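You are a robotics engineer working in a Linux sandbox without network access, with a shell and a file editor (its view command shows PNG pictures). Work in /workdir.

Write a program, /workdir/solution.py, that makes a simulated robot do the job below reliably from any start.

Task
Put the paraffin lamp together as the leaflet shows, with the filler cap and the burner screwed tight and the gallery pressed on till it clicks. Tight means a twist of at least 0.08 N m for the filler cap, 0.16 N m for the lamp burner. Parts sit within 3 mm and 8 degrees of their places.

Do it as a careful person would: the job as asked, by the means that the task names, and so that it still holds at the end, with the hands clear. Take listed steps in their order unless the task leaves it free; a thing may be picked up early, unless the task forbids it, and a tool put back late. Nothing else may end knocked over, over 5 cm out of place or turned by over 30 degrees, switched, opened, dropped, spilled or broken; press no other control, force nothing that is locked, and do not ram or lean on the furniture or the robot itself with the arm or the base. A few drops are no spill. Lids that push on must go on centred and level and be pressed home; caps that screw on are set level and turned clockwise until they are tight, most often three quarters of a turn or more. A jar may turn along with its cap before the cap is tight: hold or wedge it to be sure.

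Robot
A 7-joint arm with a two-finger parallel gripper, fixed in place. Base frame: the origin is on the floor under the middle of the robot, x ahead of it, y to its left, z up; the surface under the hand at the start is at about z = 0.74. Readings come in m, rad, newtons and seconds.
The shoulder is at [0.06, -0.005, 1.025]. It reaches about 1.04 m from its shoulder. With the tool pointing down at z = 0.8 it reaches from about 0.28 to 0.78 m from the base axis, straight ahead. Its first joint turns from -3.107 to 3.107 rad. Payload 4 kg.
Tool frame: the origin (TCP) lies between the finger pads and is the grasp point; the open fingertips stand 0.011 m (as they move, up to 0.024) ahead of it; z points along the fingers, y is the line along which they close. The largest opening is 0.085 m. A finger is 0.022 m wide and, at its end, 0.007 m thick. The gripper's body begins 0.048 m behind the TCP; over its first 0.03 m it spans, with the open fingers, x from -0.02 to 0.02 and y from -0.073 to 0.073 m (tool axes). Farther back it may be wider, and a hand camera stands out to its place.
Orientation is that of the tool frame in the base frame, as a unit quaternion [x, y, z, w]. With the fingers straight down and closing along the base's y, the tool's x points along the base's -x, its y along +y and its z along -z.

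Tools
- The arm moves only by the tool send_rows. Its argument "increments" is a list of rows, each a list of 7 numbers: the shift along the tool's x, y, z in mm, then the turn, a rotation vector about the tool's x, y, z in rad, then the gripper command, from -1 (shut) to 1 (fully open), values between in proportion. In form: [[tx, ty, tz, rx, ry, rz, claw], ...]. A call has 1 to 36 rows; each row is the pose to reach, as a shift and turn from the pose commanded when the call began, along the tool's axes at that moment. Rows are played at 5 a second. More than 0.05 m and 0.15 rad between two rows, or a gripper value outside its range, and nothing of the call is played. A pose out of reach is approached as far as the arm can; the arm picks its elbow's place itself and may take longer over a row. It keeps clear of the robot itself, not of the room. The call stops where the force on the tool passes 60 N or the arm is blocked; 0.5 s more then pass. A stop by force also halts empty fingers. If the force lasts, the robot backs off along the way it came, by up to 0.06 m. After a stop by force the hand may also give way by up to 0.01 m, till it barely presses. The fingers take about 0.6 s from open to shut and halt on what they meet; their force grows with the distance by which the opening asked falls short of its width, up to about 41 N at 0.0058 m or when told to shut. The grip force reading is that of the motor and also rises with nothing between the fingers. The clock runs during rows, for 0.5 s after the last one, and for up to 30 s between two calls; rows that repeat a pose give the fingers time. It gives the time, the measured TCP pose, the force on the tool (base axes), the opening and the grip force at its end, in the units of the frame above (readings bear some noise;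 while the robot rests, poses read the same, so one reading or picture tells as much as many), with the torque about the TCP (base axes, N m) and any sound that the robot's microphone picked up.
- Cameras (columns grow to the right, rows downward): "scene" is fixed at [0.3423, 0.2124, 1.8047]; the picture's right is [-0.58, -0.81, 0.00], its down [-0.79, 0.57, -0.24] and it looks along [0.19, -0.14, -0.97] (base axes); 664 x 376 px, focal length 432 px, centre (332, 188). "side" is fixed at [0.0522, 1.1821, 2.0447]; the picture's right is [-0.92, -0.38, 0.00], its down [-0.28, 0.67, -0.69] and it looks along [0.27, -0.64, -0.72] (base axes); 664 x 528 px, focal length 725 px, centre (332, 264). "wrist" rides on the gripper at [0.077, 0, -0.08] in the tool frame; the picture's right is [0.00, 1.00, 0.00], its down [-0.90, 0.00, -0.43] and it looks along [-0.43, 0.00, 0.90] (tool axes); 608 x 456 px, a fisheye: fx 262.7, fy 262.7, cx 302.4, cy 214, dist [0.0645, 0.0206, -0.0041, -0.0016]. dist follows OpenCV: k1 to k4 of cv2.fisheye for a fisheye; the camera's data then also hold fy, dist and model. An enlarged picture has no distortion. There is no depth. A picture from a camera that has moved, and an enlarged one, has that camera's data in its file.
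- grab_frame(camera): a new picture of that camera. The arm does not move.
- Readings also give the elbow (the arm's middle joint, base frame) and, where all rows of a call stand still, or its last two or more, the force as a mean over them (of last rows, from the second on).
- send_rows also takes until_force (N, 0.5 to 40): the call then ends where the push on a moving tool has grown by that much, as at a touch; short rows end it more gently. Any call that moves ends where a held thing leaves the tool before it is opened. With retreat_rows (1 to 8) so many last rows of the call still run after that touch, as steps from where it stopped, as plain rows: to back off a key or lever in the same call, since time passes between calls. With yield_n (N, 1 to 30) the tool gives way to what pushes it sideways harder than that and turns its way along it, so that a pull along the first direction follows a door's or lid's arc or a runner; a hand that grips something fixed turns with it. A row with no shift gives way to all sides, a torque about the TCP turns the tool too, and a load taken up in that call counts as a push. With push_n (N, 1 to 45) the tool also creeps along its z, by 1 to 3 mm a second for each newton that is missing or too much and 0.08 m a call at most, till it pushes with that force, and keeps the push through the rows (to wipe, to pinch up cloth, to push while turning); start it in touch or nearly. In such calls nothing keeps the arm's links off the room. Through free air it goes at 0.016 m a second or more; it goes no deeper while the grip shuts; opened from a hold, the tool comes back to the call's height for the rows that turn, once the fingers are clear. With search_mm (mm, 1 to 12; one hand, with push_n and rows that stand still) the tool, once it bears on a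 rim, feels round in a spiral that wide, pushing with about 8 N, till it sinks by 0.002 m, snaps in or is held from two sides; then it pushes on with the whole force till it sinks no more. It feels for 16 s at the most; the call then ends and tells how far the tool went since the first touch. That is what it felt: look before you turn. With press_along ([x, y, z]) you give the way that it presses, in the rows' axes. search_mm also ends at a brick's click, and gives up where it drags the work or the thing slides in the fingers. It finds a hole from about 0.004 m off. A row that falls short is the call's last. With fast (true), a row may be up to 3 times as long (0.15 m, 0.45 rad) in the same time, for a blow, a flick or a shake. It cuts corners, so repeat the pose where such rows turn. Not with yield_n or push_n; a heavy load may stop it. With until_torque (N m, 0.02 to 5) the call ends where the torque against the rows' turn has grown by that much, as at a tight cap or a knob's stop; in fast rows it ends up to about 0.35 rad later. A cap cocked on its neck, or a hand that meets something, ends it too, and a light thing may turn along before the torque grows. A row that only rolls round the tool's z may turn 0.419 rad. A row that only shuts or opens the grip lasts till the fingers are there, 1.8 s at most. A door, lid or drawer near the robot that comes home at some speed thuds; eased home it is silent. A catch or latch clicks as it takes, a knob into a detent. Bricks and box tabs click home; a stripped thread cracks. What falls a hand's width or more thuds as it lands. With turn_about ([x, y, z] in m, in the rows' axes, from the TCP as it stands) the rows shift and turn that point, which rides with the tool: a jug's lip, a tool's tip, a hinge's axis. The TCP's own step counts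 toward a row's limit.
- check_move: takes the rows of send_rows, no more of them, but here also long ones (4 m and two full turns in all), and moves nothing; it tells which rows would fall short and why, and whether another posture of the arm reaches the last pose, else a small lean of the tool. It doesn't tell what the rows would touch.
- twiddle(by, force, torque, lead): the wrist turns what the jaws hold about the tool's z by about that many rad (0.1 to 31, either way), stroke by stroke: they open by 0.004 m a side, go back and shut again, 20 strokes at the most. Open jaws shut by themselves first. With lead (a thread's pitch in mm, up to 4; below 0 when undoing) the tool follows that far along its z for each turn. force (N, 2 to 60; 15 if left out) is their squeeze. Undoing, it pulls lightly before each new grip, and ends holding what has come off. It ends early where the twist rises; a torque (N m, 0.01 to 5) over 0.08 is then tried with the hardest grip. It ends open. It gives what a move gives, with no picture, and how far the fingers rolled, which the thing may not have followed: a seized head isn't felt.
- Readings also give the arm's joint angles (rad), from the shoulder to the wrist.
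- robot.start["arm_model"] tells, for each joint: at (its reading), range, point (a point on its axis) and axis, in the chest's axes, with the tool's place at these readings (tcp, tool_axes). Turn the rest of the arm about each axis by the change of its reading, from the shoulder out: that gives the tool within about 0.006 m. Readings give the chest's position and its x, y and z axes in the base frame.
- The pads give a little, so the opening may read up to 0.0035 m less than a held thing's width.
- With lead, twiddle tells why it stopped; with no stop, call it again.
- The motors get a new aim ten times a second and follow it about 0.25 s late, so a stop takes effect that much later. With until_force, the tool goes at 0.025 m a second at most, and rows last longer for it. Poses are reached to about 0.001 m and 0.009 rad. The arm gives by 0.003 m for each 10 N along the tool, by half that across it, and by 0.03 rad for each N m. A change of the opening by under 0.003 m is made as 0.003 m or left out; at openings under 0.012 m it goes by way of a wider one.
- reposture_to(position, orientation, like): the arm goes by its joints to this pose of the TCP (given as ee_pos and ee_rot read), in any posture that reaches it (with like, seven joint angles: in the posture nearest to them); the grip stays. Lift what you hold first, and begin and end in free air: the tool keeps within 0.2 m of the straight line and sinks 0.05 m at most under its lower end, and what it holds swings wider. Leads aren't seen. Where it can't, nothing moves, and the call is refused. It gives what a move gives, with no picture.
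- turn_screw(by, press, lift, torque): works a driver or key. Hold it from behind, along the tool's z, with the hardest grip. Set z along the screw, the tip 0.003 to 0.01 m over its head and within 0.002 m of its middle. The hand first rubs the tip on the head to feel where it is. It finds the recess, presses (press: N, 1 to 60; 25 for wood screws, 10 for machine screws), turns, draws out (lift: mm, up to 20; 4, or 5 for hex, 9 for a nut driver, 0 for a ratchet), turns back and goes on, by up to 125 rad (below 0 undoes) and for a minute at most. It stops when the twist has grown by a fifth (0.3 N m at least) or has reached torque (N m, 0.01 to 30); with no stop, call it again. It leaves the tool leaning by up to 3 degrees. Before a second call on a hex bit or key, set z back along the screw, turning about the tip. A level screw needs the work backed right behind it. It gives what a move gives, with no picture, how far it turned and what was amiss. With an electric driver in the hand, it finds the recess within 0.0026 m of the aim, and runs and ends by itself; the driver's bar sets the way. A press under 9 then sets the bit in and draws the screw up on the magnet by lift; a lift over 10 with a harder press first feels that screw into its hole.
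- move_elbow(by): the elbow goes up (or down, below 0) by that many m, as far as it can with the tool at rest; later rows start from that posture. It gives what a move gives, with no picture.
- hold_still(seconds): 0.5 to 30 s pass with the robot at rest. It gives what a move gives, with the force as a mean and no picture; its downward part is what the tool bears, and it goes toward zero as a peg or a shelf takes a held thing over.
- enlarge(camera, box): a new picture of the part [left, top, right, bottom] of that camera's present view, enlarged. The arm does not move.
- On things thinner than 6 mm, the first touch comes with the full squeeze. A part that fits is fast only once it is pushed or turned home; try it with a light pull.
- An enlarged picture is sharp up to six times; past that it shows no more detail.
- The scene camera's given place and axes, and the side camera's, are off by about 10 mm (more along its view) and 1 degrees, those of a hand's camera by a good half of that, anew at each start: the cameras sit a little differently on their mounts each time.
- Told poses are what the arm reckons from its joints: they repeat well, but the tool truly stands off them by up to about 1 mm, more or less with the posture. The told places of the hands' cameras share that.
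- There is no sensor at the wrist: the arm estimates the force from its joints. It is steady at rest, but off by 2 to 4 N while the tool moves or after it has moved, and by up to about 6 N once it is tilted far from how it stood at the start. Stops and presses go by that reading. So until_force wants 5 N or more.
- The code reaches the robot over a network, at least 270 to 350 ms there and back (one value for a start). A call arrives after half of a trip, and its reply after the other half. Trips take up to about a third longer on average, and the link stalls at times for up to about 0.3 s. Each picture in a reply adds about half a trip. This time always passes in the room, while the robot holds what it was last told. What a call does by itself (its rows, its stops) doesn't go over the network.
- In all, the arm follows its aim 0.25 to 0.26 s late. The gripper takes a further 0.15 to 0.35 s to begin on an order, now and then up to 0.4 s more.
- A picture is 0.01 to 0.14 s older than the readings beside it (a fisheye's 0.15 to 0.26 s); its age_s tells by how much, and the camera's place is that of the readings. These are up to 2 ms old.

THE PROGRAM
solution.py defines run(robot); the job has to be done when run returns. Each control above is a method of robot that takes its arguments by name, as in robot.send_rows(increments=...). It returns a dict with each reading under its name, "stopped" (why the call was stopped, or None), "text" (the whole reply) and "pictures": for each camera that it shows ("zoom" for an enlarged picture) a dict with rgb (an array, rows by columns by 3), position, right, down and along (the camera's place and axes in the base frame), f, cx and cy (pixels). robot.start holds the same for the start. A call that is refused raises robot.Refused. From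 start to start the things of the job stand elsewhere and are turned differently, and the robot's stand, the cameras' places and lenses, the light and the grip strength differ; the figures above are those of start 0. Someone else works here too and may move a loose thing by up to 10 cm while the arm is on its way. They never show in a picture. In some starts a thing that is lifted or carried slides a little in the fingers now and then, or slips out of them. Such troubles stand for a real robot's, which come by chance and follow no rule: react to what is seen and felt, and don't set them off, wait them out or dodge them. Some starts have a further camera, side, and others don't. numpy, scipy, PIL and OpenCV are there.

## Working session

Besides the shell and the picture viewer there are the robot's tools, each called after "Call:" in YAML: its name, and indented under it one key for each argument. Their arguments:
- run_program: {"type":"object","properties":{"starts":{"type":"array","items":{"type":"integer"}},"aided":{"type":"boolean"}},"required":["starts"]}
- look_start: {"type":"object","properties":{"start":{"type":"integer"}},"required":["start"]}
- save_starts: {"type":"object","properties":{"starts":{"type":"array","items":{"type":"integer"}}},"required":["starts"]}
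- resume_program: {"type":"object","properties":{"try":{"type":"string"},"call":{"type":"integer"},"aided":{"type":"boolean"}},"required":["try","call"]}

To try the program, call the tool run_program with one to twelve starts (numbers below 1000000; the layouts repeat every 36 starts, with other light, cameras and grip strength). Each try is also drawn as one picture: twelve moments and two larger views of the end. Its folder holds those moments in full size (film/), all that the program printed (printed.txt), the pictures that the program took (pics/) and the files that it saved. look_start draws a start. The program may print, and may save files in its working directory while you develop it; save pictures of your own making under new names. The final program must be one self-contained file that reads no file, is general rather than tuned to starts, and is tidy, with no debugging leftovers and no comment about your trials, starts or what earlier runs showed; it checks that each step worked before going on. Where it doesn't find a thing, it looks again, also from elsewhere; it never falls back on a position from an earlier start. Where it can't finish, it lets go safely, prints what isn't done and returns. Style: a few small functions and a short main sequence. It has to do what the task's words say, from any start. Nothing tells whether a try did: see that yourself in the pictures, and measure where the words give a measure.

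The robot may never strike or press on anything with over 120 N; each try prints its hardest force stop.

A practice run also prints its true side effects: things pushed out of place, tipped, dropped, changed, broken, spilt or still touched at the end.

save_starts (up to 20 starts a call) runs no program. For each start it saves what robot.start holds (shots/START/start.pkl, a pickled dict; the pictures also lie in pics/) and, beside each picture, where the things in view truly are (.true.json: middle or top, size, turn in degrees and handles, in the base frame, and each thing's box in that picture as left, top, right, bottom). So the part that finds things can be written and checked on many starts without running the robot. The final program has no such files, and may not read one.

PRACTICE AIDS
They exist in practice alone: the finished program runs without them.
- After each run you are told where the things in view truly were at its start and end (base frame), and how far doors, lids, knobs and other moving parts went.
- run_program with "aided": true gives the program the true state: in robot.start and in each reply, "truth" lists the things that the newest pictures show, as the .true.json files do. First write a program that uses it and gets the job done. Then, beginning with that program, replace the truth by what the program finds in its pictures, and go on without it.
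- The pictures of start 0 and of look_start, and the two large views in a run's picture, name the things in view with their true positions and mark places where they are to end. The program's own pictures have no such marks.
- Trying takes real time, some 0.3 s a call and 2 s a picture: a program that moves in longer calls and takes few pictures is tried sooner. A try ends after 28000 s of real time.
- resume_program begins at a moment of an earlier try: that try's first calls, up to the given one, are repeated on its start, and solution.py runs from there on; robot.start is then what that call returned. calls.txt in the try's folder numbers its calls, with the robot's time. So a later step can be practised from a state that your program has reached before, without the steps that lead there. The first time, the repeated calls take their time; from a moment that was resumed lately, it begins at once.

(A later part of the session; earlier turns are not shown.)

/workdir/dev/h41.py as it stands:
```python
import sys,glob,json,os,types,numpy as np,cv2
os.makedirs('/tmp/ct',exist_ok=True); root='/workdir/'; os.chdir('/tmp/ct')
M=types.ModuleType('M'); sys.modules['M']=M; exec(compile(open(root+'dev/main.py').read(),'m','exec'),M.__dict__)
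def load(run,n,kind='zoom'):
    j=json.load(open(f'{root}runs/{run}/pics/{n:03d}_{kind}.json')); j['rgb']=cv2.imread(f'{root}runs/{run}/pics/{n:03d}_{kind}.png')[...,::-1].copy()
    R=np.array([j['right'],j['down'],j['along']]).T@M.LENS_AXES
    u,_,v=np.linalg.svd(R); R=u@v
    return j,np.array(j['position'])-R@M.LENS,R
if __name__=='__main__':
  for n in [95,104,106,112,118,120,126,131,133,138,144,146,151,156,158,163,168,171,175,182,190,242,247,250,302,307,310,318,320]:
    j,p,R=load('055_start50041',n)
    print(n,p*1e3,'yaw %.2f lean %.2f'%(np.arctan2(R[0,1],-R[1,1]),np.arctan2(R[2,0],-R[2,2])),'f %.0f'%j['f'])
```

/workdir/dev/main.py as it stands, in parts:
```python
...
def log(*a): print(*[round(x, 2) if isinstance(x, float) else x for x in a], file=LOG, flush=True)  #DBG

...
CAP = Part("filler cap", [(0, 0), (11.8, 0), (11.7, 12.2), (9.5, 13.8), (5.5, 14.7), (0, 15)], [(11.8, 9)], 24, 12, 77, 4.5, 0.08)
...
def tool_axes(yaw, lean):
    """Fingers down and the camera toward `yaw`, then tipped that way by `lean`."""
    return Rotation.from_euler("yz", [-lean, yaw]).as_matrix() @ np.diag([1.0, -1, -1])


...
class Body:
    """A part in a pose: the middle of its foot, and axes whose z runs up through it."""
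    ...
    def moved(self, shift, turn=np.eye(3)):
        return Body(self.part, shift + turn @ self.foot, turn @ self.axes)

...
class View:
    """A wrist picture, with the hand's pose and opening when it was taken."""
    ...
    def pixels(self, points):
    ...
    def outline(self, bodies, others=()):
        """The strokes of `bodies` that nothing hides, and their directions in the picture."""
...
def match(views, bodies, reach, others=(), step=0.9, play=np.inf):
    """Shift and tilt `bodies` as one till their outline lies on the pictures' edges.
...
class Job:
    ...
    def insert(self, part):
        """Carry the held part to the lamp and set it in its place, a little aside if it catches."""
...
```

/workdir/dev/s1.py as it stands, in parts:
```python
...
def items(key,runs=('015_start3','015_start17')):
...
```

```bash
cd /workdir && cat > dev/h41b.py <<'E'
import sys; sys.path.insert(0,'/workdir/dev')
from h41 import *
trim=np.array([-3.27,-5.11,0.03,-1.86,1.53,-9.74])*1e-3
def chain(top,centre_y):
    R0=M.tool_axes(0,0); held=M.Body(M.CAP,np.zeros(3),np.diag([1.,-1,-1])); held.foot=np.array(top)*1e-3-held.axes[:,2]*M.CAP.height
    tiles=[]
    for n in [104,112,118,126,131,138,144,151,156,163,168,175,182]:
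        j,p,R=load('055_start50041',n)
        v=M.View(j,types.SimpleNamespace(p=p,R=R,width=0.0226,trim=trim))
        b,s=M.match([v],[held.moved(p,R)],(4,0.1,12,0.1,10),[],step=1.1,play=(5,5,40,10,10))
        held=b.moved(-p).moved(np.zeros(3),R.T)
        print(n,held.top*1e3,np.degrees(held.axes[:2,2]),'%.2f'%s)
        im=j['rgb'].copy()
        for q in v.pixels(v.outline([b])[0]): cv2.circle(im,tuple(np.int32(q)),2,(0,255,255),-1)
        tiles.append(cv2.resize(im,(380,380),interpolation=cv2.INTER_AREA))
    return tiles
t=chain((-1.65,2.14,16.42),0); print(); chain((-1.0,0.1,16.42),0)
cv2.imwrite('/workdir/v/h41.png',np.vstack([np.hstack(t[:4]),np.hstack(t[4:8])])[...,::-1])
E
python3 dev/h41b.py; python3 - <<'E'
import glob,re,numpy as np,collections
D=collections.defaultdict(list)
for f in sorted(glob.glob('/workdir/runs/0*/log.txt')):
    if int(f.split('/')[-2][:3])<29: continue
    for l in open(f):
        if l.startswith('=='): part=re.sub(r'[\d. ]+$','',l[3:].strip())
        if l.startswith('  hold'):
            v=[float(x) for x in re.findall(r'-?\d+\.?\d*(?:e-?\d+)?',l.split('|')[0])]
            D[part].append((v[9],v[5],v[4],v[1],f.split('/')[-2]))
for p,a in D.items():
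    a.sort(); print(p,len(a),'med %.2f'%np.median([x[0] for x in a]),' '.join('%.2f(dz %.1f)'%(x[0],x[1]) for x in a[:7]),'| max dy %.1f  y mean %.2f sd %.2f'%(max(abs(x[2]) for x in a),np.mean([x[3] for x in a]),np.std([x[3] for x in a])), 'dz range %.1f %.1f'%(min(x[1] for x in a),max(x[1] for x in a)))
E
```

```text
104 [-1.53  2.03 18.53] [-1.34 -0.03] 0.23
112 [-1.29  1.77 18.29] [-2.16 -2.54] 0.16
118 [-1.94  0.36 18.77] [-1.81 -1.64] 0.50
126 [-0.79  0.24 16.49] [-1.52 -1.41] 0.50
131 [-0.81  0.13 14.46] [ 1.44 -0.42] 0.69
138 [ 0.06  0.05 13.29] [ 0.58 -0.01] 0.77
144 [ 0.09  0.09 13.27] [0.51 0.38] 0.82
151 [ 0.11  0.19 13.16] [0.31 0.64] 0.72
156 [ 0.15  0.15 13.15] [0.52 0.64] 0.79
163 [ 0.15  0.16 13.14] [0.31 0.51] 0.68
168 [ 0.13  0.16 13.19] [0.44 0.29] 0.80
175 [ 0.05  0.14 12.8 ] [-3.7   0.24] 0.75
182 [ 0.23  0.28 13.82] [-2.31  0.37] 0.43

104 [-0.18  0.17 15.65] [-0.49  0.64] 0.80
112 [ 0.05  0.04 15.34] [-0.37 -0.48] 0.73
118 [ 0.08  0.07 15.35] [-0.25 -0.19] 0.81
126 [ 0.1   0.09 15.01] [-0.6  -0.03] 0.75
131 [ 0.23  0.09 13.02] [0.52 0.51] 0.81
138 [ 0.25  0.17 13.01] [0.5  0.57] 0.76
144 [ 0.12  0.13 13.23] [0.58 0.41] 0.81
151 [ 0.16  0.17 13.12] [0.29 0.46] 0.72
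156 [ 0.1   0.15 13.23] [0.54 0.57] 0.79
163 [ 0.12  0.16 13.2 ] [0.29 0.54] 0.68
168 [ 0.11  0.16 13.22] [0.48 0.42] 0.80
175 [ 0.09  0.14 12.76] [-3.71  0.15] 0.75
182 [ 0.13  0.28 13.97] [-2.06  0.43] 0.44
filler cap 128 med 0.78 0.25(dz 0.0) 0.59(dz 2.5) 0.60(dz -1.4) 0.61(dz 0.8) 0.64(dz 0.1) 0.64(dz 0.1) 0.65(dz -0.2) | max dy 1.9  y mean 0.15 sd 0.31 dz range -2.2 2.5
wick sleeve 130 med 0.88 0.74(dz -0.1) 0.75(dz 0.3) 0.76(dz 0.1) 0.77(dz -0.0) 0.78(dz -0.1) 0.79(dz -0.1) 0.79(dz 0.0) | max dy 1.1  y mean 0.09 sd 0.28 dz range -3.2 8.3
lamp burner 126 med 0.82 0.75(dz -0.4) 0.75(dz 0.1) 0.76(dz -0.2) 0.78(dz -0.4) 0.78(dz -0.3) 0.78(dz -0.2) 0.78(dz 0.0) | max dy 0.8  y mean 0.10 sd 0.26 dz range -0.7 6.7
flame spreader 132 med 0.79 0.34(dz 0.0) 0.47(dz 0.1) 0.49(dz 0.0) 0.60(dz 0.1) 0.65(dz 0.1) 0.67(dz -0.1) 0.67(dz -0.0) | max dy 0.9  y mean 0.10 sd 0.28 dz range -1.7 3.1
shade ring 128 med 0.87 0.82(dz 0.2) 0.83(dz -0.1) 0.83(dz -0.1) 0.83(dz -0.0) 0.83(dz 0.0) 0.83(dz 0.0) 0.83(dz 0.1) | max dy 1.1  y mean 0.07 sd 0.25 dz range -0.3 1.6
chimney gallery 130 med 0.84 0.72(dz -0.1) 0.73(dz -0.0) 0.74(dz -0.1) 0.74(dz 0.0) 0.74(dz 0.0) 0.75(dz -0.1) 0.75(dz -0.0) | max dy 1.1  y mean 0.10 sd 0.27 dz range -0.8 11.7
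glass chimney 126 med 0.79 0.58(dz -1.2) 0.59(dz -1.0) 0.64(dz -0.4) 0.64(dz -0.1) 0.64(dz -0.0) 0.65(dz -1.9) 0.65(dz -0.1) | max dy 0.9  y mean 0.11 sd 0.35 dz range -1.9 2.2
white lamp shade 128 med 0.98 0.84(dz -0.3) 0.84(dz -0.2) 0.87(dz -0.4) 0.88(dz -0.4) 0.90(dz -0.2) 0.91(dz -0.1) 0.91(dz -0.1) | max dy 1.2  y mean 0.07 sd 0.25 dz range -0.8 2.0
smoke cap 128 med 0.91 0.74(dz -0.2) 0.85(dz -0.6) 0.85(dz -0.0) 0.86(dz -0.1) 0.86(dz -0.1) 0.86(dz -0.1) 0.86(dz 0.1) | max dy 0.8  y mean 0.10 sd 0.27 dz range -1.1 4.3
```

View /workdir/v/h41.png

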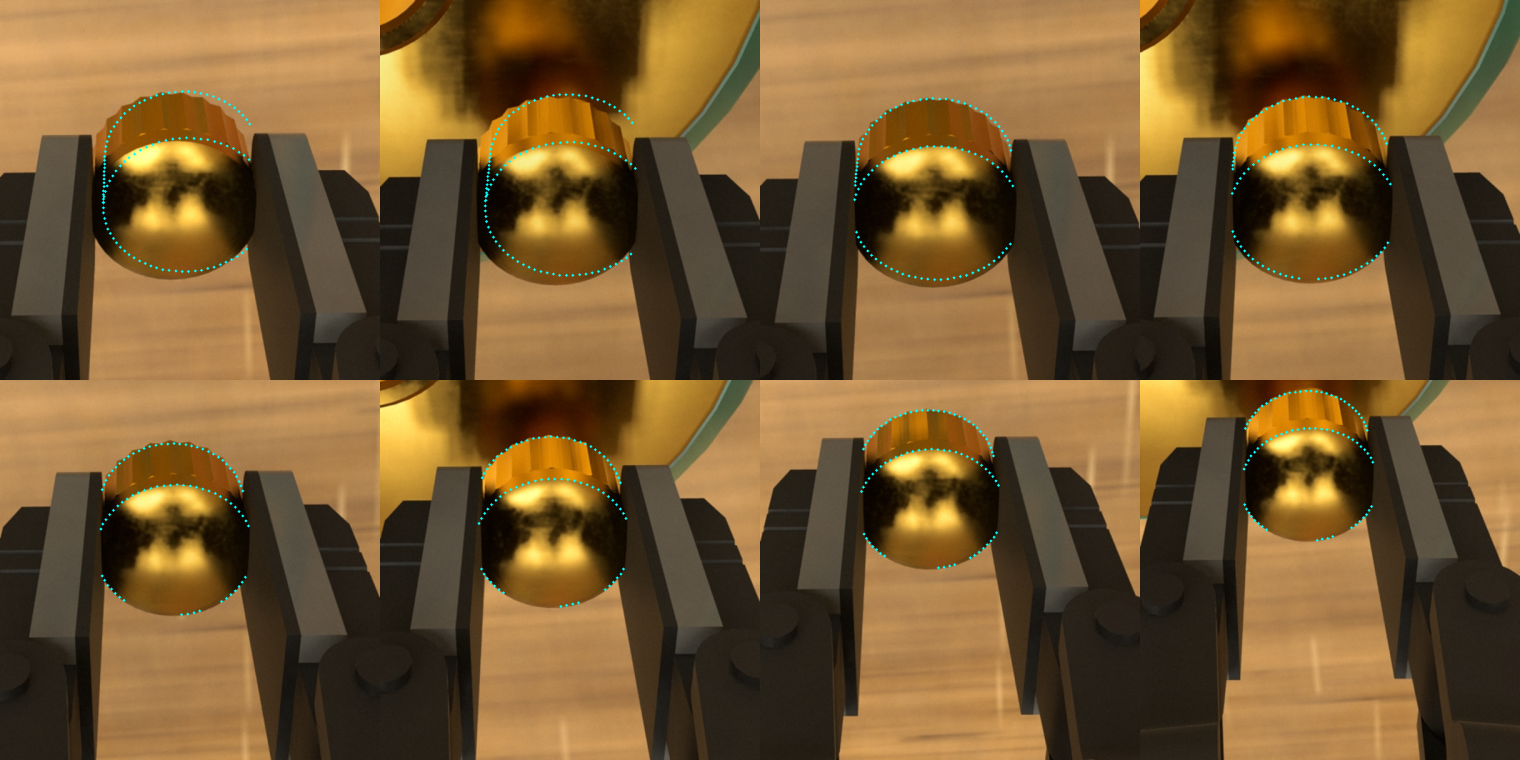

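```bash
cd /workdir && cat > solution.py <<'E'
def run(robot):
    r = robot.start
    print(r["ee_pos"], r["ft_force"], r["grip_width"], r["stopped"], r["text"][-300:] if "heard" in r["text"] else "")
    r = robot.grab_frame(camera="scene")
    t = r["truth"]
    for x in (t["things"] if isinstance(t, dict) else t):
        if "fount" in x["name"] or "filler" in x["name"]:
            print(x["name"], x["centre"], x["yaw"], x["tilt"])
E
grep -n -A14 '  pose -0.2' runs/056_start50041/log.txt | cut -c1-210
```

```text
46:  pose -0.2 0.0 gap 24.38
47-   jaws 38.0 38.2 0.0 [2.4, -0.5, -0.6]
48-   move [536.44 230.02 919.79] [0.25 0.  ] err [-0.14  0.18 -0.59] rot [ 1.24  6.2  -2.39] F [0.2, 1.4, 0.6] q [ 0.15  0.69 -0.52  1.38  0.35  1.17 -0.47] w 38.2  
49-   move [536.44 230.02 796.78] [0.25 0.  ] err [ 0.56  0.38 -0.08] rot [ 1.74  2.23 -2.39] F [-1.0, 0.2, 1.3] q [ 0.19  0.85 -0.45  1.51  0.44  0.88 -0.54] w 38.2  {'until_force': 10}
50-  hover [536.32 230.02 743.58] 0.77
51-   move [536.32 230.02 770.97] [0.25 0.  ] err [ 0.48 -0.12  2.73] rot [ 3.97  0.5  -0.41] F [-1.2, -1.2, 6.2] q [ 0.2   0.89 -0.43  1.53  0.45  0.83 -0.55] w 38.6  {'until_force': 10}
52-  last [536.16 229.74 743.58] 0.71 y 0.06 | true [0.537, 0.23, 0.751] foot 0.744 yaw -122.0 tilt 0
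53-   jaws 0.0 23.8 39.2 [-1.0, 1.0, 8.3]
54-   move [537.1 232.2 810. ] [0.25 0.  ] err [-0.3 -2.5 -4.3] rot [ 1.24  6.2  -0.41] F [-0.3, 0.8, -1.2] q [ 0.18  0.84 -0.45  1.5   0.42  0.9  -0.52] w 23.8  
55-   move [536.8  229.7  928.11] [0.25 0.  ] err [0.   0.8  0.89] rot [ 0.5  -3.97 -0.41] F [0.9, -0.6, 0.4] q [ 0.15  0.68 -0.52  1.37  0.35  1.18 -0.46] w 23.8  
56-   move [ 530.88 -143.19  928.11] [-0.08  0.01] err [1.42 0.09 1.49] rot [-3.71  0.08  5.08] F [-0.3, 0.3, 0.0] q [-0.56  0.58 -0.43  1.52  0.26  1.1   0.01] w 23.0  
57-   move [ 530.88 -143.19  912.11] [-0.08  0.01] err [0.62 0.59 0.79] rot [-5.62  2.16  3.07] F [0.1, 1.0, 1.9] q [-0.57  0.6  -0.44  1.54  0.29  1.05 -0.02] w 22.6  {'until_force': 10}
58-  hold top [-2.23  0.25 18.88] d [-0.58 -1.89  2.46] tilt [-1.87 -0.82  0.02] 0.59 w 22.6 | true [0.531, -0.143, 0.889] foot 0.881 yaw -147.0 tilt 0
59-  lamp [-0.27 -0.33  0.  ] 0.99 | true [0.619, -0.121, 0.804] foot 0.74 yaw -99.0 tilt 0
60-  neck [-38.9  -28.39   0.  ] 0.85
```

Call:
resume_program:
  try: "055_start50041"
  call: 147
  aided: true

```text
start 50041: the program ran to its end; ended at 272 s after 1 calls; force stops 0; side effects: lamp cap is still touched; picture: runs/057_start50041/film.png
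truly, at the start (base frame, m): green lamp fount middle [0.619, -0.121, 0.804], turned -99.0 degrees; wick sleeve middle [0.52, 0.08, 0.771], turned -90.0 degrees; flame spreader middle [0.6, 0.075, 0.765], turned -90.0 degrees; shade ring middle [0.553, -0.305, 0.749], turned -93.0 degrees; glass chimney middle [0.526, -0.439, 0.809], turned -46.0 degrees; white lamp shade middle [0.664, -0.405, 0.787], turned -93.0 degrees; smoke cap middle [0.68, 0.08, 0.759], turned -90.0 degrees; filler cap middle [0.537, 0.23, 0.751], turned -122.0 degrees; lamp burner middle [0.6, 0.195, 0.769], turned -90.0 degrees; chimney gallery middle [0.68, 0.195, 0.754], turned 0.0 degrees; red lamp tray middle [0.609, -0.356, 0.745], turned -93.0 degrees
truly, at the end (base frame, m): green lamp fount middle [0.619, -0.12, 0.804], turned -99.0 degrees; wick sleeve middle [0.52, 0.08, 0.771], turned -90.0 degrees; flame spreader middle [0.6, 0.075, 0.765], turned -90.0 degrees; shade ring middle [0.553, -0.305, 0.749], turned -93.0 degrees; glass chimney middle [0.526, -0.439, 0.809], turned -46.0 degrees; white lamp shade middle [0.664, -0.405, 0.787], turned -93.0 degrees; smoke cap middle [0.68, 0.08, 0.759], turned -90.0 degrees; filler cap middle [0.58, -0.148, 0.828], turned -161.0 degrees; lamp burner middle [0.6, 0.195, 0.769], turned -90.0 degrees; chimney gallery middle [0.68, 0.195, 0.754], turned 0.0 degrees; red lamp tray middle [0.609, -0.356, 0.745], turned -93.0 degrees; lamp leaflet middle [0.864, -0.108, 0.873], turned -87.0 degrees; blue lamp tray middle [0.6, 0.135, 0.752], turned -90.0 degrees
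[0.5809, -0.1477, 0.8495] [0.1, -0.3, 0.4] 0.023 None 
green lamp fount [0.619, -0.12, 0.804] -99.0 0
filler cap [0.58, -0.148, 0.828] -161.0 0
```

Call:
resume_program:
  try: "055_start50041"
  call: 148
  aided: true

```text
start 50041: the program ran to its end; ended at 274 s after 1 calls; force stops 0; side effects: lamp cap is still touched; picture: runs/058_start50041/film.png
truly, at the start (base frame, m): green lamp fount middle [0.619, -0.121, 0.804], turned -99.0 degrees; wick sleeve middle [0.52, 0.08, 0.771], turned -90.0 degrees; flame spreader middle [0.6, 0.075, 0.765], turned -90.0 degrees; shade ring middle [0.553, -0.305, 0.749], turned -93.0 degrees; glass chimney middle [0.526, -0.439, 0.809], turned -46.0 degrees; white lamp shade middle [0.664, -0.405, 0.787], turned -93.0 degrees; smoke cap middle [0.68, 0.08, 0.759], turned -90.0 degrees; filler cap middle [0.537, 0.23, 0.751], turned -122.0 degrees; lamp burner middle [0.6, 0.195, 0.769], turned -90.0 degrees; chimney gallery middle [0.68, 0.195, 0.754], turned 0.0 degrees; red lamp tray middle [0.609, -0.356, 0.745], turned -93.0 degrees
truly, at the end (base frame, m): green lamp fount middle [0.565, -0.124, 0.804], turned -117.0 degrees; wick sleeve middle [0.52, 0.08, 0.771], turned -90.0 degrees; flame spreader middle [0.6, 0.075, 0.765], turned -90.0 degrees; shade ring middle [0.553, -0.305, 0.749], turned -93.0 degrees; glass chimney middle [0.526, -0.439, 0.809], turned -46.0 degrees; white lamp shade middle [0.664, -0.405, 0.787], turned -93.0 degrees; smoke cap middle [0.68, 0.08, 0.759], turned -90.0 degrees; filler cap middle [0.579, -0.148, 0.903], turned -161.0 degrees; lamp burner middle [0.6, 0.195, 0.769], turned -90.0 degrees; chimney gallery middle [0.68, 0.195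, 0.754], turned 0.0 degrees; red lamp tray middle [0.609, -0.356, 0.745], turned -93.0 degrees; lamp leaflet middle [0.864, -0.108, 0.873], turned -87.0 degrees; blue lamp tray middle [0.6, 0.135, 0.752], turned -90.0 degrees
[0.5796, -0.1472, 0.9248] [1.9, -0.8, 3.5] 0.023 None 
green lamp fount [0.565, -0.124, 0.804] -117.0 0
filler cap [0.579, -0.148, 0.903] -161.0 22
```

```bash
cd /workdir && cp dev/final11.py solution.py
```

```text
(no output)
```

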